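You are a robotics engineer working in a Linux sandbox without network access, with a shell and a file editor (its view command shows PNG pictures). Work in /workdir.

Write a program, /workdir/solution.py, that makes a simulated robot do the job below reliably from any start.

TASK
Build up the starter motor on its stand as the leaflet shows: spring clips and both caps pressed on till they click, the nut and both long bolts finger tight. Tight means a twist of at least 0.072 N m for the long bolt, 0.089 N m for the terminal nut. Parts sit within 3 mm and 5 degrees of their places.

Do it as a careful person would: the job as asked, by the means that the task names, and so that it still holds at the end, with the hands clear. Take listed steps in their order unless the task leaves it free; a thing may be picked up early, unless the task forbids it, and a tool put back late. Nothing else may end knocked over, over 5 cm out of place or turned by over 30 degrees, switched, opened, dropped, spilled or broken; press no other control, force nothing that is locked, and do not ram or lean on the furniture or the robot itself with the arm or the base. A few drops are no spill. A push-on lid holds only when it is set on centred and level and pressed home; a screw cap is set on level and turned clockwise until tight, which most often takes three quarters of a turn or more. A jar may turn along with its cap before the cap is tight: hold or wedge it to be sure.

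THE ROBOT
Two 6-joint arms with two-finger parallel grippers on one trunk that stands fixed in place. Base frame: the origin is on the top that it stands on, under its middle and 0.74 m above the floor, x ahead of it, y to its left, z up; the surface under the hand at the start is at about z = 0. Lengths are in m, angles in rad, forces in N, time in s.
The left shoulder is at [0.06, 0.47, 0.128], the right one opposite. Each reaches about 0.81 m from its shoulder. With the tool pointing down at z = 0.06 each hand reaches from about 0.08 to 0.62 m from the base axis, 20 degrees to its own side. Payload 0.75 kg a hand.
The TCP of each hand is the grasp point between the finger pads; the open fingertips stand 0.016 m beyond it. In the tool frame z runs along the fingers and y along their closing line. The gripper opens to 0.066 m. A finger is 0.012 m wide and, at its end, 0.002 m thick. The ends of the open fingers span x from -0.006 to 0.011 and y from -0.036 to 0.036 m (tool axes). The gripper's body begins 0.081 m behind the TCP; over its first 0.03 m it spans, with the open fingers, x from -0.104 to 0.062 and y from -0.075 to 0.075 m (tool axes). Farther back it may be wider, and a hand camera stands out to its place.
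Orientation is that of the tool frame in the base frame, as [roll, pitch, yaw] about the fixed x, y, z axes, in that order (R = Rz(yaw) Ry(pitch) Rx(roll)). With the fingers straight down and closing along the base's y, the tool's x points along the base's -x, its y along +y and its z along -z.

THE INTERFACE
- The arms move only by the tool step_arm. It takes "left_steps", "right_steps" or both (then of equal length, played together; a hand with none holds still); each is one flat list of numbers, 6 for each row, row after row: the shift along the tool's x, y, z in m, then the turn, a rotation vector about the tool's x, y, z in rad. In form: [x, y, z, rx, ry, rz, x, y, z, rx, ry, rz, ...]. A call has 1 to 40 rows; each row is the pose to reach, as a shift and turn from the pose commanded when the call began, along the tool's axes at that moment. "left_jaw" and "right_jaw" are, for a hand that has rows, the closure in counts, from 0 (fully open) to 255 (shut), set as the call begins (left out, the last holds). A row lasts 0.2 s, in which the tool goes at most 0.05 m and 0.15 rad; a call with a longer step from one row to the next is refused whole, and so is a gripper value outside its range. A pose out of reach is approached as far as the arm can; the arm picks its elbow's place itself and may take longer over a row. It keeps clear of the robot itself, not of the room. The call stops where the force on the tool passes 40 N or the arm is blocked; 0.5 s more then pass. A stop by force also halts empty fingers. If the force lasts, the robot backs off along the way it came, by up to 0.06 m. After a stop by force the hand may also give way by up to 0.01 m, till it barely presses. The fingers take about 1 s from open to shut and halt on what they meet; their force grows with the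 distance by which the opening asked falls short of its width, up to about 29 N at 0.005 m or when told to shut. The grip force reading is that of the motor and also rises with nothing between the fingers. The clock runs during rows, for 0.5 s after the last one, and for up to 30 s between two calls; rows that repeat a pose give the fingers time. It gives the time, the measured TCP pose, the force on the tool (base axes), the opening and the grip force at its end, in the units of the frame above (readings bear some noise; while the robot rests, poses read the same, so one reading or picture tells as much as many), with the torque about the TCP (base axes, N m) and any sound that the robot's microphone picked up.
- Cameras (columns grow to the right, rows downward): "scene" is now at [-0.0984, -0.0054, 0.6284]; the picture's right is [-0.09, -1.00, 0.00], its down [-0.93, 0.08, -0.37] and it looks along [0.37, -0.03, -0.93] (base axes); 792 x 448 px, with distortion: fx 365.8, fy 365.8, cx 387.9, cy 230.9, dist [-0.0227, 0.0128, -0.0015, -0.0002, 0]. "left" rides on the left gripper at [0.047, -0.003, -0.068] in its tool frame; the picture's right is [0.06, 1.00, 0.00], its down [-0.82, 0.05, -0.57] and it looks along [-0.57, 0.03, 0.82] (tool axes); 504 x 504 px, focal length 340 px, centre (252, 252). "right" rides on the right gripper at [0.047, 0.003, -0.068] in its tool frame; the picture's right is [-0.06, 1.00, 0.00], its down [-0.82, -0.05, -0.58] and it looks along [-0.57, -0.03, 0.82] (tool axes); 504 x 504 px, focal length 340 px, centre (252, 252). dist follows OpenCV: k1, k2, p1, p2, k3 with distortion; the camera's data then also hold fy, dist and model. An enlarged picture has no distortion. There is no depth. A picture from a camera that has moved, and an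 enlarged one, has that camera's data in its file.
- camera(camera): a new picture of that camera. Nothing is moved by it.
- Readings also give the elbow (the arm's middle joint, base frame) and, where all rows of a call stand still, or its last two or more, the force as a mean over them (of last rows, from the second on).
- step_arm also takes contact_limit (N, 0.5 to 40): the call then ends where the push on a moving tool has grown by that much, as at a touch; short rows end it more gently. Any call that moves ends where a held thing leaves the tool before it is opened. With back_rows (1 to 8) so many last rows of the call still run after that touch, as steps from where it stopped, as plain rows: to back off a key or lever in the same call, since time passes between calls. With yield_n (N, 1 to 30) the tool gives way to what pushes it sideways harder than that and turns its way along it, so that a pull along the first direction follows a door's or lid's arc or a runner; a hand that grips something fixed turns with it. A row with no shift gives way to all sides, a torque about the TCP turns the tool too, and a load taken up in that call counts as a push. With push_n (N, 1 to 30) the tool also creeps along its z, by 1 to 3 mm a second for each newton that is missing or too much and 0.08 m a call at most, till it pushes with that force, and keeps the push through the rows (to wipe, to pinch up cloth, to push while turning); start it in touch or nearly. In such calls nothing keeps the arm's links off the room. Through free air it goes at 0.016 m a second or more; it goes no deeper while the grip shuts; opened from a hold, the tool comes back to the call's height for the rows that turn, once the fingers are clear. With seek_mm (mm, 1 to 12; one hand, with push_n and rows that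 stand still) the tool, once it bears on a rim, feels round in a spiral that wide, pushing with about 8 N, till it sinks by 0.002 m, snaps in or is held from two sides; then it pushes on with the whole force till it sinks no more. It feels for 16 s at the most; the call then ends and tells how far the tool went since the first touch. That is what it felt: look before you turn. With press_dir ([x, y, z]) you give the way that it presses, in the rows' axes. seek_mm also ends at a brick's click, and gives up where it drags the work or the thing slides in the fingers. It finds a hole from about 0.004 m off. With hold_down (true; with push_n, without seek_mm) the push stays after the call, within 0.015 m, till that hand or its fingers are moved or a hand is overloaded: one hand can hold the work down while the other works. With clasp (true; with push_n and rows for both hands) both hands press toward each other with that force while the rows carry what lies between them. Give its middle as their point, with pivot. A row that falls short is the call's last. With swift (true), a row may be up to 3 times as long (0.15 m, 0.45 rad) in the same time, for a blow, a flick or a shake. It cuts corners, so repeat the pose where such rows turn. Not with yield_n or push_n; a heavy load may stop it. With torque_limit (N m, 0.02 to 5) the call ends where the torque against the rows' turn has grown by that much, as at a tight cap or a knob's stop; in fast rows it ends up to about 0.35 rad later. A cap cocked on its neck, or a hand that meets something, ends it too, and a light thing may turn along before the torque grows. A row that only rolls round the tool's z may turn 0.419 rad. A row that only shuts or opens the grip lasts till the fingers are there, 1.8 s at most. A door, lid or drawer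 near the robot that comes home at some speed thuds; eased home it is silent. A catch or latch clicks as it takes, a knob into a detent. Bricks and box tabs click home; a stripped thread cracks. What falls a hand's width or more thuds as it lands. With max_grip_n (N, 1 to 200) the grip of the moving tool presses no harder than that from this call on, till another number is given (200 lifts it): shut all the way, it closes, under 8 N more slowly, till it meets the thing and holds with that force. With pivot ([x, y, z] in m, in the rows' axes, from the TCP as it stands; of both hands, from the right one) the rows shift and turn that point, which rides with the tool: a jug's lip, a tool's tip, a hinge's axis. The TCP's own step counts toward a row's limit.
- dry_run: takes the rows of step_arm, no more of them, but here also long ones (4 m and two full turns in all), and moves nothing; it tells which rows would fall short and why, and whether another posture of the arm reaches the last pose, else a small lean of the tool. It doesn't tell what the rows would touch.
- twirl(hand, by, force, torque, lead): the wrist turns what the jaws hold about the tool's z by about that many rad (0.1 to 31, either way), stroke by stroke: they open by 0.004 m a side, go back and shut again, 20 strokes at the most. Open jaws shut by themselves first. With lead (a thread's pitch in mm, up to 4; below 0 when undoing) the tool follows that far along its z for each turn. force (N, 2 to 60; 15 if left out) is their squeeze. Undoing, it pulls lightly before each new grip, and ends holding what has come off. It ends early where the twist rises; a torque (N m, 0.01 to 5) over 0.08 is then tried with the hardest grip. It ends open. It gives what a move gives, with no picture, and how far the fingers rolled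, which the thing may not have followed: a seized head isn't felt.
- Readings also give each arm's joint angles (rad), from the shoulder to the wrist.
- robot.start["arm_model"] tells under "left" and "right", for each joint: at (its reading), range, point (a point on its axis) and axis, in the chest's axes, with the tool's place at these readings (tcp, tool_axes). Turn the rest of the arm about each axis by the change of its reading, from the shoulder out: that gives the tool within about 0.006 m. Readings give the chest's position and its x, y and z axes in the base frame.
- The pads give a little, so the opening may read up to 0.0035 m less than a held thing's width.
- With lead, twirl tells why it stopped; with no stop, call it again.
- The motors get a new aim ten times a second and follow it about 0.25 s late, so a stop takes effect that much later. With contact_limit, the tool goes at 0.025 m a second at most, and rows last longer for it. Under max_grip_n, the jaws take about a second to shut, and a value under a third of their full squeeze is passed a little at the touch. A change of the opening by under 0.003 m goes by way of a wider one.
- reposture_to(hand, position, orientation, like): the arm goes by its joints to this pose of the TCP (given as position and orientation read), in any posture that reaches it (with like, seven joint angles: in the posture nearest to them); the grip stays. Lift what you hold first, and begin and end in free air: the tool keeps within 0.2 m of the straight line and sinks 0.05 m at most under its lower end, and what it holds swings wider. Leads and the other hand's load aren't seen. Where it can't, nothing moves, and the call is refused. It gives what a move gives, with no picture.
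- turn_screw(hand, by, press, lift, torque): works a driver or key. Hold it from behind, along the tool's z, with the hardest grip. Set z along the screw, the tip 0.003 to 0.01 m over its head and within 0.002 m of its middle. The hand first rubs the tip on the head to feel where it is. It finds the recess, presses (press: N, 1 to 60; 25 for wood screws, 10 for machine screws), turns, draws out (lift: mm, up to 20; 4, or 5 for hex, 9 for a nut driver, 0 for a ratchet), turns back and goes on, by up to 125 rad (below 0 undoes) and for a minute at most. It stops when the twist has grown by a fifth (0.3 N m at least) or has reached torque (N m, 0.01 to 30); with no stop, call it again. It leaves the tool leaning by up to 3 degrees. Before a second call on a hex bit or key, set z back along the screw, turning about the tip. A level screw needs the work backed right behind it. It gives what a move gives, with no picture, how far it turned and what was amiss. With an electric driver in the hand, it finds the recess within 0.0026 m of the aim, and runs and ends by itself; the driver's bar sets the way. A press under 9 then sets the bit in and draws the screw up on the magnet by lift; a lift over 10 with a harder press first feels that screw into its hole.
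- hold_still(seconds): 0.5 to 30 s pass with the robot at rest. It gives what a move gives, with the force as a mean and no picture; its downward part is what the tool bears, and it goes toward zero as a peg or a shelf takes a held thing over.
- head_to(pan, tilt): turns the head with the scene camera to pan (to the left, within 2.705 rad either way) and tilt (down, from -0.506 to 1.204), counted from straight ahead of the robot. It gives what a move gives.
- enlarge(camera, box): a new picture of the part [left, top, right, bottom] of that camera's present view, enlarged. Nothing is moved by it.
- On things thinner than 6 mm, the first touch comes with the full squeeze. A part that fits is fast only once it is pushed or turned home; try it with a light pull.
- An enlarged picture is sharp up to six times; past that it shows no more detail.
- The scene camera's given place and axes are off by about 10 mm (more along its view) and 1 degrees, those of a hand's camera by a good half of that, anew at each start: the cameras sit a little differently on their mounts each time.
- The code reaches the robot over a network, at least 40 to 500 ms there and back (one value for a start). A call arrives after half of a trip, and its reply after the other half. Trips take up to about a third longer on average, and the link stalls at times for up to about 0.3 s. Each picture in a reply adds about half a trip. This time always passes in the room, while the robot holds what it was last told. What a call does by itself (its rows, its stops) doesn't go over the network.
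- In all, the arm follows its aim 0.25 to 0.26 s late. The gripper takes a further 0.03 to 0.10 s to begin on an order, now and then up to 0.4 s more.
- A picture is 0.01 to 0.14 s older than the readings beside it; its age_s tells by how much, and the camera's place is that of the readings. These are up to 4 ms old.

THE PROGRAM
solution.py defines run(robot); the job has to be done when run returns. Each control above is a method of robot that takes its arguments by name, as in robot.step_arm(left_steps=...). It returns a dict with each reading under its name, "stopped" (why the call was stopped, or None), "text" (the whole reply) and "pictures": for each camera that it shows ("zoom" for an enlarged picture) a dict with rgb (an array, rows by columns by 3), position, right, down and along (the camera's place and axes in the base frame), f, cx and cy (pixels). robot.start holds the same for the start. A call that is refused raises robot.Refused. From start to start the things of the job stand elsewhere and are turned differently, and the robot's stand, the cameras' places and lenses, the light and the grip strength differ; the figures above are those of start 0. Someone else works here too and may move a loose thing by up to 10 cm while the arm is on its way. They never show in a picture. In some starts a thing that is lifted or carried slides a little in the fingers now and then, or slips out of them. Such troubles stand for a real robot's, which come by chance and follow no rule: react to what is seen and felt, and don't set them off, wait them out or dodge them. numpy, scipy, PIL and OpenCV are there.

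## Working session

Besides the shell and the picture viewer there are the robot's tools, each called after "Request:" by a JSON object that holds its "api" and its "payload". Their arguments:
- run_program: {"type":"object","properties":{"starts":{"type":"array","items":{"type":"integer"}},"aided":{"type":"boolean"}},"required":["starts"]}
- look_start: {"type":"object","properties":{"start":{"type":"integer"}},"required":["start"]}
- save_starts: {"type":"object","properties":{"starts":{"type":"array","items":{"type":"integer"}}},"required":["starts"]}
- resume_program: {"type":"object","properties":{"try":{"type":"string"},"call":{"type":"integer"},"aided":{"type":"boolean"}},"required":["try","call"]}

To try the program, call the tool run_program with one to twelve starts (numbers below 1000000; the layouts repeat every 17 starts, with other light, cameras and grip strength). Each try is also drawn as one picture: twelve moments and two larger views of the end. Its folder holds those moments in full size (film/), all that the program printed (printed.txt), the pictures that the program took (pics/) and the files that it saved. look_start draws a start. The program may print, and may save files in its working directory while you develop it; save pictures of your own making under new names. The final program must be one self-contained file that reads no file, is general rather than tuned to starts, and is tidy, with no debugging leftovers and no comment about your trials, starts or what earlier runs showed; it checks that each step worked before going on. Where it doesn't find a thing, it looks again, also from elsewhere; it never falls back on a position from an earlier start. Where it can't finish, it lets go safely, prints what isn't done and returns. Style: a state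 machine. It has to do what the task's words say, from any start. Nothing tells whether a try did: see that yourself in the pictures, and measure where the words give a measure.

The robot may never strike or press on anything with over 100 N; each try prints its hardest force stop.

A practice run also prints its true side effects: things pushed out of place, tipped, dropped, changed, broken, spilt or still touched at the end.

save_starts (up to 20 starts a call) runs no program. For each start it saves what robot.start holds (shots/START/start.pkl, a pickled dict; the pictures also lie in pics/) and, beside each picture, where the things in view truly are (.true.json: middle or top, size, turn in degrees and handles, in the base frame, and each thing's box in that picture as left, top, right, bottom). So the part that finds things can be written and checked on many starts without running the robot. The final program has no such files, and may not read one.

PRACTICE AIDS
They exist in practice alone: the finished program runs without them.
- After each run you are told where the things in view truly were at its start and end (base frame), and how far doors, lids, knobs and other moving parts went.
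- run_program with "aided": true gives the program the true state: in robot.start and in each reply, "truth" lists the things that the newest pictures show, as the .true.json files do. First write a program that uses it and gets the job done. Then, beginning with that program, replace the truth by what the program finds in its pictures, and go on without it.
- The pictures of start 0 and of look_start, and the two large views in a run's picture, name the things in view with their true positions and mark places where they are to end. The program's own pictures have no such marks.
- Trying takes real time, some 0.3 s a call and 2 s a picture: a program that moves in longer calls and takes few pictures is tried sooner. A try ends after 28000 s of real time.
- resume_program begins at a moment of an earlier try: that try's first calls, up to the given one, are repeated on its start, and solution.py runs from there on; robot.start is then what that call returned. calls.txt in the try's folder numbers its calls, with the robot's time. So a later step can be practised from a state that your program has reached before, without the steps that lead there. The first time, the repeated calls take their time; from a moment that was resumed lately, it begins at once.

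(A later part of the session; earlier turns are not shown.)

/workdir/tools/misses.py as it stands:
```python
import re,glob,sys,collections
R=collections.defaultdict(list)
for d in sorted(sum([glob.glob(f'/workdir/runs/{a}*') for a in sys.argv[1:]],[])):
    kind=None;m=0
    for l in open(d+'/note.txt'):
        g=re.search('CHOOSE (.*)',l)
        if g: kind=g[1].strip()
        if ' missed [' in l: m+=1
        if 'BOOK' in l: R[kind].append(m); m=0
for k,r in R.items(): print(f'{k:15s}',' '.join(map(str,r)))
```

Request:
{"api": "run_program", "payload": {"starts": [86,88,92,94,95,96,97,98,83,101,104,107]}}

```text
start 86: the program ran to its end; ended at 1568 s after 1056 calls; force stops 0; side effects: none; picture: runs/032_start86/film.png
truly, at the start (base frame, m): drive pinion middle [0.257, 0.17, 0.022], turned -73.0 degrees; round centre plate middle [0.367, 0.274, 0.01], turned -84.0 degrees; field housing middle [0.158, 0.142, 0.032], turned -91.0 degrees; small armature middle [0.26, -0.253, 0.093], turned -90.0 degrees; strapped brush holder middle [0.165, 0.311, 0.008], turned -84.0 degrees; thrust collar middle [-0.004, 0.076, 0.004], turned -67.0 degrees; eared end cover middle [0.044, 0.286, 0.023], turned -96.0 degrees; copper brush middle [0.197, -0.233, 0.008], turned -78.0 degrees; copper brush middle [0.085, -0.149, 0.008], turned -93.0 degrees; copper brush middle [0.164, -0.302, 0.008], turned -46.0 degrees; copper brush middle [0.116, -0.37, 0.008], turned -108.0 degrees; spring clip middle [0.178, -0.153, 0.012], turned -48.0 degrees; spring clip middle [0.158, -0.198, 0.012], turned -55.0 degrees; spring clip middle [0.124, -0.337, 0.012], turned -106.0 degrees; spring clip middle [0.176, -0.4, 0.012], turned -127.0 degrees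; long bolt middle [0.26, -0.31, 0.063], turned -90.0 degrees
truly, at the end (base frame, m): field housing middle [0.185, 0.006, 0.114], turned -95.0 degrees; small armature middle [0.186, 0.006, 0.101], turned -81.0 degrees; strapped brush holder middle [0.185, -0.012, 0.149], turned -90.0 degrees; thrust collar middle [0.186, 0.006, 0.173], turned -161.0 degrees; eared end cover middle [0.185, 0.005, 0.172], turned -90.0 degrees; copper brush middle [0.171, -0.007, 0.157], turned -135.0 degrees; copper brush middle [0.199, 0.021, 0.157], turned 45.0 degrees; copper brush middle [0.171, 0.021, 0.157], turned 135.0 degrees; copper brush middle [0.199, -0.009, 0.157], turned -45.0 degrees; spring clip middle [0.2, 0.021, 0.161], turned -135.0 degrees; spring clip middle [0.17, 0.021, 0.161], turned 135.0 degrees; spring clip middle [0.17, -0.009, 0.161], turned -135.0 degrees; spring clip middle [0.2, -0.009, 0.161], turned -45.0 degrees; long bolt middle [0.142, 0.005, 0.132], turned -81.0 degrees; long bolt middle [0.228, 0.005, 0.132], turned -151.0 degrees; terminal nut middle [0.185, -0.057, 0.155], turned -104.0 degrees
Trouble: the terminal nut does not go in.
Trouble: the terminal nut does not go in.
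Trouble: the fingers missed the brush.
Trouble: the right arm stopped short: out of reach.
Trouble: the brush is out of reach.
Trouble: the brush is out of reach.
The motor is built up.

start 88: the program ran to its end; ended at 1190 s after 739 calls; force stops 0; side effects: none; picture: runs/032_start88/film.png
truly, at the start (base frame, m): drive pinion middle [0.262, 0.168, 0.022], turned -78.0 degrees; round centre plate middle [0.381, 0.244, 0.01], turned -119.0 degrees; field housing middle [0.178, 0.181, 0.032], turned -89.0 degrees; small armature middle [0.26, -0.253, 0.093], turned -90.0 degrees; strapped brush holder middle [0.168, 0.289, 0.008], turned -85.0 degrees; thrust collar middle [0.002, 0.153, 0.004], turned -69.0 degrees; eared end cover middle [0.04, 0.292, 0.023], turned -97.0 degrees; copper brush middle [0.044, -0.144, 0.008], turned -68.0 degrees; copper brush middle [0.171, -0.214, 0.008], turned -83.0 degrees; copper brush middle [0.177, -0.265, 0.008], turned -102.0 degrees; copper brush middle [0.136, -0.292, 0.008], turned -95.0 degrees; spring clip middle [0.13, -0.22, 0.012], turned -76.0 degrees; spring clip middle [0.106, -0.178, 0.012], turned -102.0 degrees; spring clip middle [0.074, -0.302, 0.012], turned -59.0 degrees; spring clip middle [0.186, -0.363, 0.012], turned -74.0 degrees; long bolt middle [0.26, -0.31, 0.063], turned -90.0 degrees
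truly, at the end (base frame, m): drive pinion middle [0.185, 0.005, 0.056], turned -138.0 degrees; round centre plate middle [0.185, 0.005, 0.088], turned 157.0 degrees; field housing middle [0.185, 0.004, 0.114], turned -92.0 degrees; small armature middle [0.185, 0.005, 0.101], turned -58.0 degrees; strapped brush holder middle [0.185, -0.013, 0.149], turned -90.0 degrees; thrust collar middle [0.185, 0.006, 0.173], turned -41.0 degrees; eared end cover middle [0.185, 0.005, 0.172], turned -89.0 degrees; copper brush middle [0.171, 0.02, 0.157], turned -46.0 degrees; copper brush middle [0.199, -0.009, 0.157], turned -45.0 degrees; copper brush middle [0.199, 0.019, 0.157], turned 45.0 degrees; copper brush middle [0.171, -0.008, 0.157], turned -136.0 degrees; spring clip middle [0.17, -0.01, 0.161], turned -136.0 degrees; spring clip middle [0.2, -0.01, 0.161], turned -45.0 degrees; spring clip middle [0.201, 0.02, 0.161], turned 45.0 degrees; spring clip middle [0.17, 0.021, 0.161], turned 134.0 degrees; long bolt middle [0.228, 0.005, 0.132], turned -109.0 degrees
The motor is built up.

start 92: the program ran to its end; ended at 1367 s after 766 calls; force stops 0; side effects: none; picture: runs/032_start92/film.png
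truly, at the start (base frame, m): drive pinion middle [0.307, 0.183, 0.022], turned -77.0 degrees; round centre plate middle [0.277, 0.301, 0.01], turned -87.0 degrees; field housing middle [0.174, 0.167, 0.032], turned -60.0 degrees; small armature middle [0.26, -0.253, 0.093], turned -90.0 degrees; strapped brush holder middle [0.161, 0.297, 0.008], turned -85.0 degrees; thrust collar middle [0.098, 0.127, 0.004], turned -79.0 degrees; eared end cover middle [0.043, 0.307, 0.023], turned -114.0 degrees; copper brush middle [0.054, -0.148, 0.008], turned -76.0 degrees; copper brush middle [0.255, -0.189, 0.008], turned -71.0 degrees; copper brush middle [0.057, -0.182, 0.008], turned -93.0 degrees; copper brush middle [0.194, -0.271, 0.008], turned -113.0 degrees; spring clip middle [0.048, -0.082, 0.012], turned -85.0 degrees; spring clip middle [0.177, -0.179, 0.012], turned -91.0 degrees; spring clip middle [0.079, -0.297, 0.012], turned -97.0 degrees; spring clip middle [0.201, -0.403, 0.012], turned -65.0 degrees; long bolt middle [0.26, -0.31, 0.063], turned -90.0 degrees
truly, at the end (base frame, m): drive pinion middle [0.186, 0.005, 0.056], turned -82.0 degrees; field housing middle [0.186, 0.004, 0.114], turned -64.0 degrees; small armature middle [0.185, 0.005, 0.101], turned -90.0 degrees; strapped brush holder middle [0.185, -0.014, 0.149], turned -90.0 degrees; thrust collar middle [0.185, 0.005, 0.173], turned -22.0 degrees; eared end cover middle [0.185, 0.006, 0.172], turned 90.0 degrees; copper brush middle [0.17, -0.01, 0.157], turned -136.0 degrees; copper brush middle [0.171, 0.02, 0.157], turned -45.0 degrees; copper brush middle [0.199, -0.01, 0.157], turned -45.0 degrees; copper brush middle [0.199, 0.019, 0.157], turned 45.0 degrees; spring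 clip middle [0.17, 0.02, 0.161], turned 135.0 degrees; spring clip middle [0.2, -0.011, 0.161], turned 135.0 degrees; spring clip middle [0.2, 0.02, 0.161], turned 45.0 degrees; spring clip middle [0.17, -0.011, 0.161], turned -135.0 degrees; long bolt middle [0.142, 0.005, 0.132], turned -80.0 degrees; long bolt middle [0.228, 0.005, 0.132], turned -73.0 degrees
The motor is built up.

start 94: the program ran to its end; ended at 1668 s after 779 calls; force stops 0; side effects: none; picture: runs/032_start94/film.png
truly, at the start (base frame, m): drive pinion middle [0.278, 0.13, 0.022], turned -76.0 degrees; round centre plate middle [0.266, 0.281, 0.01], turned -86.0 degrees; field housing middle [0.196, 0.159, 0.032], turned -100.0 degrees; small armature middle [0.26, -0.253, 0.093], turned -90.0 degrees; strapped brush holder middle [0.162, 0.297, 0.008], turned -85.0 degrees; thrust collar middle [0.054, 0.16, 0.004], turned -87.0 degrees; eared end cover middle [0.048, 0.248, 0.023], turned -103.0 degrees; copper brush middle [0.143, -0.207, 0.008], turned -136.0 degrees; copper brush middle [0.185, -0.187, 0.008], turned -94.0 degrees; copper brush middle [0.204, -0.158, 0.008], turned -51.0 degrees; copper brush middle [0.164, -0.274, 0.008], turned -87.0 degrees; spring clip middle [0.126, -0.147, 0.012], turned -84.0 degrees; spring clip middle [0.033, -0.191, 0.012], turned -85.0 degrees; spring clip middle [0.095, -0.276, 0.012], turned -87.0 degrees; spring clip middle [0.188, -0.326, 0.012], turned -70.0 degrees; long bolt middle [0.26, -0.31, 0.063], turned -90.0 degrees
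truly, at the end (base frame, m): drive pinion middle [0.184, 0.005, 0.056], turned -112.0 degrees; round centre plate middle [0.184, 0.005, 0.088], turned -140.0 degrees; field housing middle [0.184, 0.005, 0.114], turned -109.0 degrees; small armature middle [0.184, 0.005, 0.101], turned -58.0 degrees; strapped brush holder middle [0.184, -0.013, 0.149], turned -90.0 degrees; thrust collar middle [0.184, 0.005, 0.173], turned -87.0 degrees; eared end cover middle [0.185, 0.005, 0.172], turned -90.0 degrees; copper brush middle [0.198, 0.019, 0.157], turned 45.0 degrees; copper brush middle [0.198, -0.008, 0.157], turned -46.0 degrees; copper brush middle [0.17, -0.009, 0.157], turned 45.0 degrees; copper brush middle [0.171, 0.019, 0.157], turned -46.0 degrees; spring clip middle [0.169, -0.009, 0.161], turned -136.0 degrees; spring clip middle [0.2, 0.021, 0.161], turned 44.0 degrees; spring clip middle [0.2, -0.01, 0.161], turned -45.0 degrees; spring clip middle [0.169, 0.021, 0.161], turned -45.0 degrees; long bolt middle [0.228, 0.005, 0.132], turned 36.0 degrees
Trouble: the brush is not where it was.
Trouble: the fingers missed the brush.
Trouble: the brush is not where it was.
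The motor is built up.

start 95: the program ran to its end; ended at 1281 s after 712 calls; force stops 0; side effects: none; picture: runs/032_start95/film.png
truly, at the start (base frame, m): drive pinion middle [0.294, 0.094, 0.022], turned -58.0 degrees; round centre plate middle [0.352, 0.244, 0.01], turned -93.0 degrees; field housing middle [0.177, 0.161, 0.032], turned -86.0 degrees; small armature middle [0.26, -0.253, 0.093], turned -90.0 degrees; strapped brush holder middle [0.169, 0.312, 0.008], turned -90.0 degrees; thrust collar middle [0.079, 0.055, 0.004], turned -122.0 degrees; eared end cover middle [0.047, 0.247, 0.023], turned -101.0 degrees; copper brush middle [0.273, -0.144, 0.008], turned -103.0 degrees; copper brush middle [0.186, -0.279, 0.008], turned -99.0 degrees; copper brush middle [0.207, -0.2, 0.008], turned -68.0 degrees; copper brush middle [0.192, -0.352, 0.008], turned -42.0 degrees; spring clip middle [0.068, -0.204, 0.012], turned -57.0 degrees; spring clip middle [0.074, -0.139, 0.012], turned -73.0 degrees; spring clip middle [0.127, -0.236, 0.012], turned -92.0 degrees; spring clip middle [0.131, -0.28, 0.012], turned -90.0 degrees; long bolt middle [0.26, -0.31, 0.063], turned -90.0 degrees
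truly, at the end (base frame, m): drive pinion middle [0.185, 0.006, 0.056], turned -58.0 degrees; round centre plate middle [0.185, 0.006, 0.088], turned -128.0 degrees; field housing middle [0.184, 0.006, 0.114], turned -87.0 degrees; small armature middle [0.185, 0.005, 0.101], turned -89.0 degrees; strapped brush holder middle [0.185, -0.012, 0.149], turned -90.0 degrees; thrust collar middle [0.185, 0.005, 0.173], turned -28.0 degrees; eared end cover middle [0.185, 0.005, 0.172], turned -90.0 degrees; copper brush middle [0.171, 0.019, 0.157], turned 135.0 degrees; copper brush middle [0.199, 0.02, 0.157], turned 45.0 degrees; copper brush middle [0.2, -0.008, 0.157], turned 135.0 degrees; copper brush middle [0.17, -0.008, 0.157], turned 45.0 degrees; spring clip middle [0.2, 0.021, 0.161], turned 45.0 degrees; spring clip middle [0.169, 0.021, 0.161], turned -44.0 degrees; spring clip middle [0.2, -0.009, 0.161], turned -44.0 degrees; spring clip middle [0.169, -0.009, 0.161], turned -135.0 degrees; long bolt middle [0.228, 0.005, 0.132], turned -146.0 degrees
The motor is built up.

start 96: the program ran to its end; ended at 1360 s after 739 calls; force stops 0; side effects: none; picture: runs/032_start96/film.png
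truly, at the start (base frame, m): drive pinion middle [0.278, 0.129, 0.022], turned -102.0 degrees; round centre plate middle [0.276, 0.255, 0.01], turned -82.0 degrees; field housing middle [0.152, 0.149, 0.032], turned -82.0 degrees; small armature middle [0.26, -0.253, 0.093], turned -90.0 degrees; strapped brush holder middle [0.17, 0.329, 0.008], turned -91.0 degrees; thrust collar middle [0.084, 0.217, 0.004], turned -59.0 degrees; eared end cover middle [0.049, 0.297, 0.023], turned -90.0 degrees; copper brush middle [0.171, -0.142, 0.008], turned -109.0 degrees; copper brush middle [0.221, -0.165, 0.008], turned -105.0 degrees; copper brush middle [0.159, -0.197, 0.008], turned -106.0 degrees; copper brush middle [0.174, -0.263, 0.008], turned -101.0 degrees; spring clip middle [0.134, -0.157, 0.012], turned -79.0 degrees; spring clip middle [0.173, -0.298, 0.012], turned -77.0 degrees; spring clip middle [0.195, -0.208, 0.012], turned -133.0 degrees; spring clip middle [0.091, -0.244, 0.012], turned -96.0 degrees; long bolt middle [0.26, -0.31, 0.063], turned -90.0 degrees
truly, at the end (base frame, m): drive pinion middle [0.185, 0.005, 0.056], turned -131.0 degrees; round centre plate middle [0.185, 0.005, 0.088], turned -112.0 degrees; field housing middle [0.185, 0.005, 0.114], turned -86.0 degrees; small armature middle [0.185, 0.005, 0.101], turned -59.0 degrees; strapped brush holder middle [0.185, -0.013, 0.149], turned -90.0 degrees; thrust collar middle [0.186, 0.005, 0.173], turned -61.0 degrees; eared end cover middle [0.185, 0.005, 0.172], turned -90.0 degrees; copper brush middle [0.171, 0.02, 0.157], turned 135.0 degrees; copper brush middle [0.199, 0.019, 0.157], turned 45.0 degrees; copper brush middle [0.171, -0.008, 0.157], turned -136.0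 degrees; copper brush middle [0.2, -0.009, 0.157], turned 134.0 degrees; spring clip middle [0.17, 0.021, 0.161], turned 135.0 degrees; spring clip middle [0.17, -0.01, 0.161], turned -136.0 degrees; spring clip middle [0.201, -0.01, 0.161], turned -45.0 degrees; spring clip middle [0.201, 0.021, 0.161], turned 45.0 degrees; long bolt middle [0.142, 0.005, 0.132], turned -117.0 degrees
The motor is built up.

start 97: the program ran to its end; ended at 1672 s after 871 calls; force stops 0; side effects: none; picture: runs/032_start97/film.png
truly, at the start (base frame, m): drive pinion middle [0.264, 0.173, 0.022], turned -78.0 degrees; round centre plate middle [0.27, 0.277, 0.01], turned -84.0 degrees; field housing middle [0.184, 0.185, 0.032], turned -83.0 degrees; small armature middle [0.26, -0.253, 0.093], turned -90.0 degrees; strapped brush holder middle [0.168, 0.325, 0.008], turned -90.0 degrees; thrust collar middle [0.012, 0.105, 0.004], turned -73.0 degrees; eared end cover middle [0.048, 0.289, 0.023], turned -90.0 degrees; copper brush middle [0.125, -0.186, 0.008], turned -114.0 degrees; copper brush middle [0.07, -0.154, 0.008], turned -93.0 degrees; copper brush middle [0.252, -0.187, 0.008], turned -77.0 degrees; copper brush middle [0.144, -0.337, 0.008], turned -85.0 degrees; spring clip middle [0.15, -0.245, 0.012], turned -52.0 degrees; spring clip middle [0.136, -0.142, 0.012], turned -113.0 degrees; spring clip middle [0.2, -0.28, 0.012], turned -95.0 degrees; spring clip middle [0.058, -0.355, 0.012], turned -97.0 degrees; long bolt middle [0.26, -0.31, 0.063], turned -90.0 degrees
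truly, at the end (base frame, m): field housing middle [0.185, 0.004, 0.114], turned -89.0 degrees; small armature middle [0.185, 0.004, 0.101], turned -65.0 degrees; strapped brush holder middle [0.185, -0.014, 0.149], turned -90.0 degrees; eared end cover middle [0.185, 0.005, 0.172], turned -90.0 degrees; long bolt middle [0.228, 0.005, 0.132], turned 98.0 degrees; long bolt middle [0.142, 0.005, 0.132], turned -111.0 degrees; terminal nut middle [0.185, -0.057, 0.155], turned -61.0 degrees; steel dust cap middle [0.185, 0.005, 0.192], turned -77.0 degrees; rubber terminal cap middle [0.185, -0.078, 0.15], turned -147.0 degrees; leaflet middle [0.447, 0.142, 0.133], turned -82.0 degrees
Trouble: the drive pinion is not where it was.
Trouble: the left arm stopped short: stopped in row 5 (left hand): the held thing left the tool; the commanded pose is now the measured one.
Trouble: the right arm stopped short: out of reach.
Trouble: the fingers missed the spring clip.
Trouble: the grey cap is not where it was.
The motor is built up.

start 98: the program ran to its end; ended at 1348 s after 782 calls; force stops 0; side effects: none; picture: runs/032_start98/film.png
truly, at the start (base frame, m): drive pinion middle [0.352, 0.148, 0.022], turned -62.0 degrees; round centre plate middle [0.363, 0.237, 0.01], turned -94.0 degrees; field housing middle [0.144, 0.149, 0.032], turned -90.0 degrees; small armature middle [0.26, -0.253, 0.093], turned -90.0 degrees; strapped brush holder middle [0.168, 0.314, 0.008], turned -87.0 degrees; thrust collar middle [0.051, 0.059, 0.004], turned -121.0 degrees; eared end cover middle [0.048, 0.241, 0.023], turned -95.0 degrees; copper brush middle [0.264, -0.159, 0.008], turned -73.0 degrees; copper brush middle [0.173,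 -0.262, 0.008], turned -80.0 degrees; copper brush middle [0.146, -0.259, 0.008], turned -93.0 degrees; copper brush middle [0.127, -0.3, 0.008], turned -114.0 degrees; spring clip middle [0.156, -0.208, 0.012], turned -83.0 degrees; spring clip middle [0.095, -0.2, 0.012], turned -110.0 degrees; spring clip middle [-0.016, -0.26, 0.012], turned -93.0 degrees; spring clip middle [0.157, -0.379, 0.012], turned -118.0 degrees; long bolt middle [0.26, -0.31, 0.063], turned -90.0 degrees
truly, at the end (base frame, m): drive pinion middle [0.185, 0.005, 0.056], turned -62.0 degrees; round centre plate middle [0.185, 0.005, 0.088], turned -126.0 degrees; field housing middle [0.185, 0.006, 0.114], turned -95.0 degrees; small armature middle [0.184, 0.005, 0.101], turned -65.0 degrees; strapped brush holder middle [0.184, -0.013, 0.149], turned -90.0 degrees; thrust collar middle [0.184, 0.005, 0.173], turned 179.0 degrees; eared end cover middle [0.185, 0.005, 0.172], turned -90.0 degrees; copper brush middle [0.199, 0.02, 0.157], turned -135.0 degrees; copper brush middle [0.169, -0.009, 0.157], turned -135.0 degrees; copper brush middle [0.199, -0.01, 0.157], turned -45.0 degrees; copper brush middle [0.171, 0.019, 0.157], turned 135.0 degrees; spring clip middle [0.169, -0.01, 0.161], turned 44.0 degrees; spring clip middle [0.169, 0.02, 0.161], turned 135.0 degrees; spring clip middle [0.2, 0.02, 0.161], turned 45.0 degrees; spring clip middle [0.2, -0.01, 0.161], turned -45.0 degrees; long bolt middle [0.228, 0.005, 0.132], turned -125.0 degrees
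Trouble: the terminal nut does not go in.
Trouble: the right arm stopped short: stopped in row 4 (right hand): the held thing left the tool; the commanded pose is now the measured one.
The motor is built up.

start 83: the program ran to its end; ended at 1331 s after 790 calls; force stops 0; side effects: none; picture: runs/032_start83/film.png
truly, at the start (base frame, m): drive pinion middle [0.323, 0.034, 0.022], turned -87.0 degrees; round centre plate middle [0.282, 0.231, 0.01], turned -121.0 degrees; field housing middle [0.126, 0.135, 0.032], turned -86.0 degrees; small armature middle [0.26, -0.253, 0.093], turned -90.0 degrees; strapped brush holder middle [0.155, 0.249, 0.008], turned -90.0 degrees; thrust collar middle [0.034, 0.111, 0.004], turned -76.0 degrees; eared end cover middle [0.033, 0.281, 0.023], turned -95.0 degrees; copper brush middle [0.196, -0.24, 0.008], turned -126.0 degrees; copper brush middle [0.198, -0.289, 0.008], turned -85.0 degrees; copper brush middle [0.234, -0.188, 0.008], turned -62.0 degrees; copper brush middle [0.195, -0.322, 0.008], turned -83.0 degrees; spring clip middle [0.102, -0.193, 0.012], turned -119.0 degrees; spring clip middle [0.077, -0.107, 0.012], turned -82.0 degrees; spring clip middle [0.035, -0.279, 0.012], turned -75.0 degrees; spring clip middle [0.071, -0.267, 0.012], turned -65.0 degrees; long bolt middle [0.26, -0.31, 0.063], turned -90.0 degrees
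truly, at the end (base frame, m): field housing middle [0.183, 0.004, 0.114], turned -61.0 degrees; small armature middle [0.184, 0.005, 0.101], turned -49.0 degrees; strapped brush holder middle [0.184, -0.014, 0.149], turned -90.0 degrees; eared end cover middle [0.185, 0.005, 0.172], turned -90.0 degrees; long bolt middle [0.142, 0.005, 0.132], turned 70.0 degrees; long bolt middle [0.228, 0.005, 0.132], turned -64.0 degrees; terminal nut middle [0.185, -0.057, 0.155], turned 178.0 degrees; steel dust cap middle [0.185, 0.005, 0.192], turned -117.0 degrees; rubber terminal cap middle [0.185, -0.078, 0.15], turned -74.0 degrees
Trouble: the right arm stopped short: stopped in row 8 (right hand): the held thing left the tool; the commanded pose is now the measured one.
The motor is built up.

start 101: the program ran to its end; ended at 1322 s after 783 calls; force stops 0; side effects: none; picture: runs/032_start101/film.png
truly, at the start (base frame, m): drive pinion middle [0.306, 0.091, 0.022], turned -109.0 degrees; round centre plate middle [0.3, 0.305, 0.01], turned -95.0 degrees; field housing middle [0.135, 0.164, 0.032], turned -104.0 degrees; small armature middle [0.26, -0.253, 0.093], turned -90.0 degrees; strapped brush holder middle [0.165, 0.303, 0.008], turned -90.0 degrees; thrust collar middle [0.033, 0.105, 0.004], turned -77.0 degrees; eared end cover middle [0.044, 0.311, 0.023], turned -111.0 degrees; copper brush middle [0.155, -0.135, 0.008], turned -93.0 degrees; copper brush middle [0.136, -0.179, 0.008], turned -124.0 degrees; copper brush middle [0.201, -0.314, 0.008], turned -61.0 degrees; copper brush middle [0.039, -0.289, 0.008], turned -102.0 degrees; spring clip middle [0.017, -0.126, 0.012], turned -101.0 degrees; spring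 clip middle [0.004, -0.2, 0.012], turned -67.0 degrees; spring clip middle [0.206, -0.159, 0.012], turned -125.0 degrees; spring clip middle [0.129, -0.367, 0.012], turned -98.0 degrees; long bolt middle [0.26, -0.31, 0.063], turned -90.0 degrees
truly, at the end (base frame, m): drive pinion middle [0.184, 0.005, 0.056], turned -143.0 degrees; field housing middle [0.184, 0.005, 0.114], turned -78.0 degrees; small armature middle [0.184, 0.005, 0.101], turned -86.0 degrees; strapped brush holder middle [0.185, -0.013, 0.149], turned -90.0 degrees; thrust collar middle [0.184, 0.004, 0.173], turned -116.0 degrees; eared end cover middle [0.184, 0.005, 0.172], turned 90.0 degrees; copper brush middle [0.2, -0.01, 0.157], turned -45.0 degrees; copper brush middle [0.199, 0.02, 0.157], turned -135.0 degrees; copper brush middle [0.171, -0.009, 0.157], turned -136.0 degrees; copper brush middle [0.171, 0.019, 0.157], turned 134.0 degrees; spring clip middle [0.169, 0.02, 0.161], turned -45.0 degrees; spring clip middle [0.169, -0.01, 0.161], turned -136.0 degrees; spring clip middle [0.2, 0.02, 0.161], turned 45.0 degrees; spring clip middle [0.2, -0.01, 0.161], turned -45.0 degrees; long bolt middle [0.142, 0.005, 0.132], turned -77.0 degrees; long bolt middle [0.228, 0.005, 0.132], turned -153.0 degrees
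The motor is built up.

start 104: the program ran to its end; ended at 1694 s after 913 calls; force stops 0; side effects: none; picture: runs/032_start104/film.png
truly, at the start (base frame, m): drive pinion middle [0.287, 0.109, 0.022], turned -53.0 degrees; round centre plate middle [0.154, 0.176, 0.01], turned -66.0 degrees; field housing middle [0.057, 0.093, 0.032], turned -89.0 degrees; small armature middle [0.26, -0.253, 0.093], turned -90.0 degrees; strapped brush holder middle [0.166, 0.315, 0.008], turned -91.0 degrees; thrust collar middle [0.021, 0.176, 0.004], turned -123.0 degrees; eared end cover middle [0.033, 0.252, 0.023], turned -94.0 degrees; copper brush middle [0.133, -0.158, 0.008], turned -118.0 degrees; copper brush middle [0.027, -0.112, 0.008], turned -101.0 degrees; copper brush middle [0.055, -0.233, 0.008], turned -118.0 degrees; copper brush middle [0.193, -0.251, 0.008], turned -64.0 degrees; spring clip middle [0.2, -0.157, 0.012], turned -104.0 degrees; spring clip middle [0.107, -0.199, 0.012], turned -80.0 degrees; spring clip middle [0.145, -0.276, 0.012], turned -85.0 degrees; spring clip middle [0.013, -0.21, 0.012], turned -127.0 degrees; long bolt middle [0.26, -0.31, 0.063], turned -90.0 degrees
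truly, at the end (base frame, m): drive pinion middle [0.184, 0.005, 0.056], turned -79.0 degrees; round centre plate middle [0.184, 0.005, 0.088], turned -92.0 degrees; field housing middle [0.184, 0.004, 0.114], turned -57.0 degrees; small armature middle [0.184, 0.005, 0.101], turned -58.0 degrees; strapped brush holder middle [0.184, -0.013, 0.149], turned -90.0 degrees; thrust collar middle [0.184, 0.005, 0.173], turned -118.0 degrees; eared end cover middle [0.185, 0.005, 0.172], turned -90.0 degrees; copper brush middle [0.17, 0.019, 0.157], turned -45.0 degrees; copper brush middle [0.199, 0.019, 0.157], turned -135.0 degrees; copper brush middle [0.17, -0.01, 0.157], turned -136.0 degrees; copper brush middle [0.198, -0.01, 0.157], turned -45.0 degrees; spring clip middle [0.169, 0.02, 0.161], turned 135.0 degrees; spring clip middle [0.199, 0.02, 0.161], turned 45.0 degrees; spring clip middle [0.169, -0.01, 0.161], turned -136.0 degrees; spring clip middle [0.199, -0.01, 0.161], turned -45.0 degrees; long bolt middle [0.142, 0.005, 0.133], turned -53.0 degrees
Trouble: the terminal nut does not go in.
Trouble: the red cap does not go in.
Trouble: the right arm stopped short: out of reach.
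The motor is built up.

start 107: the program ran to its end; ended at 1208 s after 718 calls; force stops 0; side effects: none; picture: runs/032_start107/film.png
truly, at the start (base frame, m): drive pinion middle [0.357, 0.16, 0.022], turned -87.0 degrees; round centre plate middle [0.276, 0.193, 0.01], turned -112.0 degrees; field housing middle [0.184, 0.152, 0.032], turned -90.0 degrees; small armature middle [0.26, -0.253, 0.093], turned -90.0 degrees; strapped brush holder middle [0.161, 0.297, 0.008], turned -85.0 degrees; thrust collar middle [0.089, 0.211, 0.004], turned -78.0 degrees; eared end cover middle [0.046, 0.302, 0.023], turned -89.0 degrees; copper brush middle [0.248, -0.175, 0.008], turned -61.0 degrees; copper brush middle [0.033, -0.135, 0.008], turned -65.0 degrees; copper brush middle [0.193, -0.2, 0.008], turned -73.0 degrees; copper brush middle [0.197, -0.252, 0.008], turned -64.0 degrees; spring clip middle [-0.014, -0.116, 0.012], turned -53.0 degrees; spring clip middle [0.021, -0.191, 0.012], turned -88.0 degrees; spring clip middle [0.165, -0.249, 0.012], turned -79.0 degrees; spring clip middle [0.067, -0.321, 0.012], turned -104.0 degrees; long bolt middle [0.26, -0.31, 0.063], turned -90.0 degrees
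truly, at the end (base frame, m): drive pinion middle [0.185, 0.005, 0.056], turned -141.0 degrees; round centre plate middle [0.185, 0.005, 0.088], turned -136.0 degrees; field housing middle [0.184, 0.005, 0.114], turned -97.0 degrees; small armature middle [0.185, 0.005, 0.101], turned -58.0 degrees; strapped brush holder middle [0.185, -0.013, 0.149], turned -90.0 degrees; thrust collar middle [0.185, 0.005, 0.173], turned -81.0 degrees; eared end cover middle [0.185, 0.005, 0.172], turned 90.0 degrees; copper brush middle [0.199, 0.02, 0.157], turned -135.0 degrees; copper brush middle [0.17, 0.02, 0.157], turned -44.0 degrees; copper brush middle [0.171, -0.009, 0.157], turned 45.0 degrees; copper brush middle [0.199, -0.009, 0.157], turned -44.0 degrees; spring clip middle [0.2, -0.01, 0.161], turned 135.0 degrees; spring clip middle [0.169, -0.01, 0.161], turned -136.0 degrees; spring clip middle [0.169, 0.021, 0.161], turned 135.0 degrees; spring clip middle [0.2, 0.021, 0.161], turned 45.0 degrees; long bolt middle [0.228, 0.005, 0.132], turned -124.0 degrees
The motor is built up.
```

```bash
cd /workdir && ls runs | tail -15 && wc -l src/* && python tools/misses.py 032 | tail -40
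```

```text
031_start90
031_start91
031_start93
032_start101
032_start104
032_start107
032_start83
032_start86
032_start88
032_start92
032_start94
032_start95
032_start96
032_start97
032_start98
    82 src/10_geom.py
   127 src/20_shape.py
   112 src/30_models.py
   192 src/35_parts.py
   258 src/40_vision.py
    65 src/45_room.py
   410 src/50_arm.py
   204 src/55_table.py
   210 src/58_hand.py
   488 src/60_job.py
  2148 total
drive pinion    0 0 0 0 0 0 0 0 0 0 0 0
centre plate    0 0 0 0 0 0 0 0 0 0 0 0
field housing   0 0 0 0 0 0 0 0 0 0 0 0
armature        0 0 0 0 0 0 0 0 0 0 0 0
brush holder    0 0 0 0 0 0 0 0 0 0 0 0
terminal nut    0 9 0 0 20 0 0 0 0 0 4 7
brush           0 1 0 0 0 0 0 0 0 0 0 0 0 0 0 0 0 0 0 0 0 0 0 0 0 0 0 0 0 0 0 0 0 0 0 0 0 0 0 0 0 0 0 1 0 0 0 0
spring clip     0 0 0 0 0 0 0 0 0 0 0 0 0 0 0 0 0 0 0 0 0 0 0 0 0 0 0 0 0 0 0 0 0 0 0 0 0 0 0 0 0 0 0 0 0 0 0 0
thrust collar   0 0 0 0 0 0 0 0 0 0 0 0
end cover       0 0 0 0 0 0 0 0 0 0 0 0
long bolt       0 0 0 0 0 0 0 0 0 0 0 0 0 0 0 0 0 0 0 0 0 0 0 0
red cap         0 7 0 0 0 0 0 0 0 0 0 0
grey cap        0 0 0 0 0 0 0 0 0 0 0 0
```

```bash
cd /workdir && cat src/58_hand* 
```

```text
# ---------------------------------------------------------------- one hand, its camera and what it holds

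class Hand(Arm):
    """An arm that looks at things and holds a part; hold is that part's pose in the tool frame."""

    def __init__(self, robot, side, table):
        super().__init__(robot, side, table.room)
        self.table, self.sign = table, 1 if side == "left" else -1
        self.part = self.hold = self.hold_doubt = self.span = None
        self.parking = upright(210, 330 * self.sign, 290, -0.6 * self.sign)

    def take(self, reply):
        heard = "".join(re.findall(r"heard:(.*)", reply["text"]))
        self.table.clicks += heard.count("snap") - heard.count("pop")
        super().take(reply)

    def park(self):
        if np.linalg.norm(self.miss(self.parking)) > 40:
            self.travel(self.parking, rest=0)

    def facing(self, point, distance, yaw, lean):
        """The tool pose from which the camera sees a point a little above its picture's middle."""
        T = upright(0, 0, 0, yaw, lean)
        T[:3, 3] = point - apply(T @ self.lens, (0, -0.15 * distance, distance))
        return T

    def viewpoints(self, point, distance, yaws, lean, without=()):
        """Those poses, facing a point these ways, that the hand can get to and that show the point."""
        for yaw in yaws:
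            goal = self.facing(point, distance, yaw, lean)
            q = self.reach(goal)
            if (q is not None and self.gap(q, hand_points(OPEN)) > 10 and self.leeway(goal, OPEN) > 8
                    and not self.room.screens(point, (goal @ self.lens)[:3, 3], without)):
                yield goal

    def screens(self):
        """What the hand itself hides from its camera."""
        held = [(self.part.kind.shape, self.tool @ self.hold, 0.8)] if self.part else []
        return [(fingers(self.width), self.tool, 1.2 if self.calibrated else 6)] + held

    def sight(self, view, shape, T, cov, others=(), ways=(np.eye(4),), least=0.3):
        """Finds a thing that is expected at T and learns from it where the camera is. Gives its pose or None."""
        view.T, doubt = self.camera_doubt()
        doubt = carried(doubt + spread(0.4, 0.4, 0.4, 0.15, 0.15, 0.15), inv(T) @ view.T)
        fit = locate([view], shape, T, cov + doubt, self.screens() + list(others), ways)
        log("sight", self, view, shape, fit, self.screens() + list(others))
        if fit.score < least:
            return None
        expected, before = fit.prior if cov[5, 5] > 0.01 else T, inv(view.T) @ fit.seen
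        self.learn_camera(expected @ inv(before), carried(fit.doubt + cov, before))
        view.T = self.camera_doubt()[0]
        return blend(expected, cov, view.T @ before, fit.doubt)

    def sight_motor(self, view, others=()):
        ways = turns((0,) if self.calibrated else (-2.3, 0, 2.3))
        return self.sight(view, self.table.motor(), self.table.stand, spread(*[0.03] * 6), others, ways) is not None

    def sight_lie(self, view, part):
        """The likeliest way that a part stands or lies, about where it was last seen."""
        kind, others, ground = part.kind, self.screens() + self.table.screens(part), part.kind.ground(part.T)
        guesses = [(2 + kind.height / 5, ways) for ways in list(kind.lies(10))[bool(kind.lean):]] + [(2.5, [inv(ground) @ part.T])]
        fits = [locate([view], kind.shape, ground, spread(off, off, 1, 1, 1, 8), others, ways, 5) for off, ways in guesses]
        log("lies", self, view, kind, fits)
        T = max((fit.T for fit in fits), key=lambda U: evidence(view, kind.shape, U, others))
        if kind is brush:
            T = max(T, kind.reversed(T), key=lambda U: lead_shows(view, U))
        return T if tilt_of(T) > 0.6 else flat(*T[:2, 3], 0, yaw_of(T))

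    def sight_loose(self, view, part, T):
        """Finds a loose part that stands or lies about at T, and notes where."""
        kind, ways = part.kind, part.kind.turns(10)
        if tilt_of(T) > 0.6:
            doubt, ways = carried(spread(2, 2, 0.7, 3, 3, 4), inv(T) @ kind.ground(T)), turns((0,))
        else:
            doubt = spread(3, 3, 0.7, 1.5, 1.5, 8) if T[2, 3] > 2 else spread(3, 3, 0.25, 0.1, 0.1, 8)
        seen = self.sight(view, kind.shape, T, doubt, self.table.screens(part), ways, least=0.42)
        if seen is None:
            self.table.forget(part)
            self.table.refuted.append(Part(kind, part.T))
            raise Trouble(f"the {kind.name} is not where it was")
        self.table.put(part, kind.like(seen, T))

    def sight_fingers(self, view):
        """Learns from the fingers how the camera sits on the hand."""
        view.T = self.lens
        fit = locate([view], fingers(self.width), np.eye(4), carried(spread(8, 8, 6, 0.6, 0.6, 0.6), view.T),
                     ways=[pose(view.T[:3, 2] * depth) for depth in range(-39, 40, 3)], tries=10)
        log("fingers", self, view, fingers(self.width), fit, ())
        if fit.score > 0.79:
            self.learn_mount(inv(fit.seen) @ view.T, carried(fit.doubt, inv(view.T)))
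        return fit.score > 0.79

    def pinch(self):
        """The place between the fingertips, on the held part."""
        return inv(self.hold) @ pose((self.part.kind.across, 0, FINGERTIPS - 2))

    def sight_held(self, view, plain):
        """Finds the held part between the fingers, where it was or has slid or swung to. A plain ground tells more."""
        view.T, kind, pinch = self.mount(), self.part.kind, self.pinch()
        swing = min(5, 100 / kind.height)
        slid = carried(spread(1.1, 0.6, 2.5, swing / 2, swing, 2), pinch)
        doubt = carried(spread(0.65, 0.6, 0.85, 0.7, 1, 0.8), pinch) if plain else self.hold_doubt + slid / 400
        swings = [(0, angle, 0) for angle in (-0.3, -0.15, 0.15, 0.3)] + [(angle, 0, 0) for angle in (-0.2, -0.1, 0.1, 0.2) if kind.aside]
        others = [(fingers(self.width), np.eye(4), 0.6), (self.table.motor(), inv(self.tool) @ self.table.stand, 0)]
        fits = [locate([view], kind.shape, self.hold, cov, others) for cov in (doubt + slid / 25, slid)]
        fits.append(locate([view], kind.shape, self.hold, slid, others, [pinch @ pose(turn=turn) @ inv(pinch) for turn in swings] + kind.spins))
        fit = fits[np.argmax([fit.score - n / np.sqrt(fits[0].count + 1) for n, fit in enumerate(fits)])]
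        log("held", self, view, kind.shape, fit, others[:1])
        if fit.score < 0.3:
            return False
        shift, noise = twist(inv(self.hold) @ fit.seen), fit.doubt * (1 if plain else 3)
        odd, before = shift @ np.linalg.solve(doubt + noise, shift), self.hold
        if odd > 15:
            doubt = doubt + slid
        self.carry(self.part, blend(self.hold, doubt, fit.seen, noise))
        self.hold_doubt = doubt - doubt @ np.linalg.solve(doubt + noise, doubt)
        log("hold", self, odd, inv(before) @ self.hold)
        return True

    def calibrate(self):
        """Looks at its own fingers, and at the motor from several sides."""
        top = max([81] + [part.T[2, 3] + part.kind.height for part in self.table.fitted.values()])
        middle, seen, fingers_seen = apply(self.table.stand, (0, -15, top - 10)), 0, 0
        for yaw, lean, distance in ((0, 0.1, 300), (1.5, 0.1, 260), (1.3, -0.35, 260), (-1.0, 0.3, 250), (2.4, 0.1, 240),
                                    (0.6, -0.3, 200), (0.2, -0.1, 170), (1.6, -0.1, 170)):
            goal = self.facing(middle, distance, -self.sign * yaw, lean)
            q = self.reach(goal)
            if (seen < 5 or not fingers_seen) and q is not None and self.gap(q, hand_points(OPEN)) > 12:
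                self.travel(goal, OPEN)
                view = self.picture()
                if fingers_seen < 2:
                    fingers_seen += self.sight_fingers(view)
                seen += self.sight_motor(view)
        if seen < 3 or not fingers_seen:
            raise Trouble(f"the {self.side} hand's camera does not show the stand and the fingers")
        self.calibrated = True

    def carry(self, part, hold=None):
        """Notes what the hand holds, and how."""
        self.part, self.hold = part, hold
        self.load = apply(hold, part.kind.outside) if part else np.zeros((0, 3))
        self.weight, self.foot = (part.kind.weight, hold[:3, 3]) if part else (0.0, np.array([0, 0, FINGERTIPS]))

    def shut_on(self, kind, span):
        self.span = span
        self.relax(jaw=0)
        log("grasped", self, self.width)
        if not self.holds:
            raise Trouble(f"the fingers missed the {kind.name}")

    @property
    def holds(self):
        """Whether the fingers are as far apart as what they were shut on is wide."""
        return max(self.span[0] - 4.5, 0.4) < self.width < self.span[1] + 3

    def check_held(self, view=None, plain=False):
        if not self.holds or view and not self.sight_held(view, plain):
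            raise Trouble(f"the {self.part.kind.name} is no longer in the hand")

    def clearance(self, goal, opening, width, without=()):
        """The room that the hand has on its way down to a pose, and there as it shuts from this opening to that width."""
        ways = [self.reach(flat(0, 0, rise) @ goal) for rise in (0, 15, 35)]
        if any(q is None or self.spare(q).min() < 0.12 for q in ways):
            return -np.inf
        shutting = np.vstack([hand_points(round(w)) for w in np.linspace(width, opening, 3)])
        room = min(self.gap(q, shutting if q is ways[0] else hand_points(opening), ("table", *without)) for q in ways)
        return min(room, apply(goal, BODY_CORNERS)[:, 2].min()) - 0.3 * abs(ways[0][5])

    def leeway(self, goal, opening):
        """About how far the hand stays outside the zone that the robot's own guard keeps round the arm's foot."""
        x, y, z = (apply(goal, hand_points(opening, False)) - (*self.pivots[0, :2], 88)).T
        return float(np.maximum(np.hypot(x, y) - 112.5, z).min())

    def allowed(self, goal, opening=None):
        """Whether that guard lets the hand down to this pose; it goes by the fingers' present opening."""
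        if opening and self.leeway(goal, opening) < 15 and abs(self.width - opening) > 3:
            self.park()
            self.relax(opening)
        return not self.objections([self.reach(flat(0, 0, rise) @ goal) for rise in (35, 0)])

    def lower(self, goal, push=None, endwise=False):
        """Goes down to a pose, the last of it slowly and without turning back."""
        for rise, pace in ((12, 12), (5, 4)):
            if self.tool[2, 3] > goal[2, 3] + rise + 3:
                self.move(short_of(goal, rise, endwise), pace=pace)
        self.move(goal, pace=3, push=push)
        log("lowered", self, self.miss(goal))

    def let_go(self, spare, push=0.0):
        """Eases its push to so many N and opens the fingers by so much."""
        if self.part:
            self.relax(push=push)
            self.table.put(self.part, self.tool @ self.hold)
            self.carry(None)
        self.relax(self.width + spare, push)

    @property
    def twist_felt(self):
        """The torque against a clockwise turn, less the wrist's own friction."""
        return self.reply[self.side + "_wrist_torque"][2] - 0.04

    def roll_range(self, q):
        """The widest range of the wrist's angle in which the hand keeps clear of the robot."""
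        angles = np.linspace(-2.7, 2.7, 28)
        barred = angles[self.objections([np.r_[q[:5], angle] for angle in angles])]
        bounds = np.r_[-3.3, barred, 3.3]
        widest = np.diff(bounds).argmax()
        return bounds[widest] + 0.35, bounds[widest + 1] - 0.35
```

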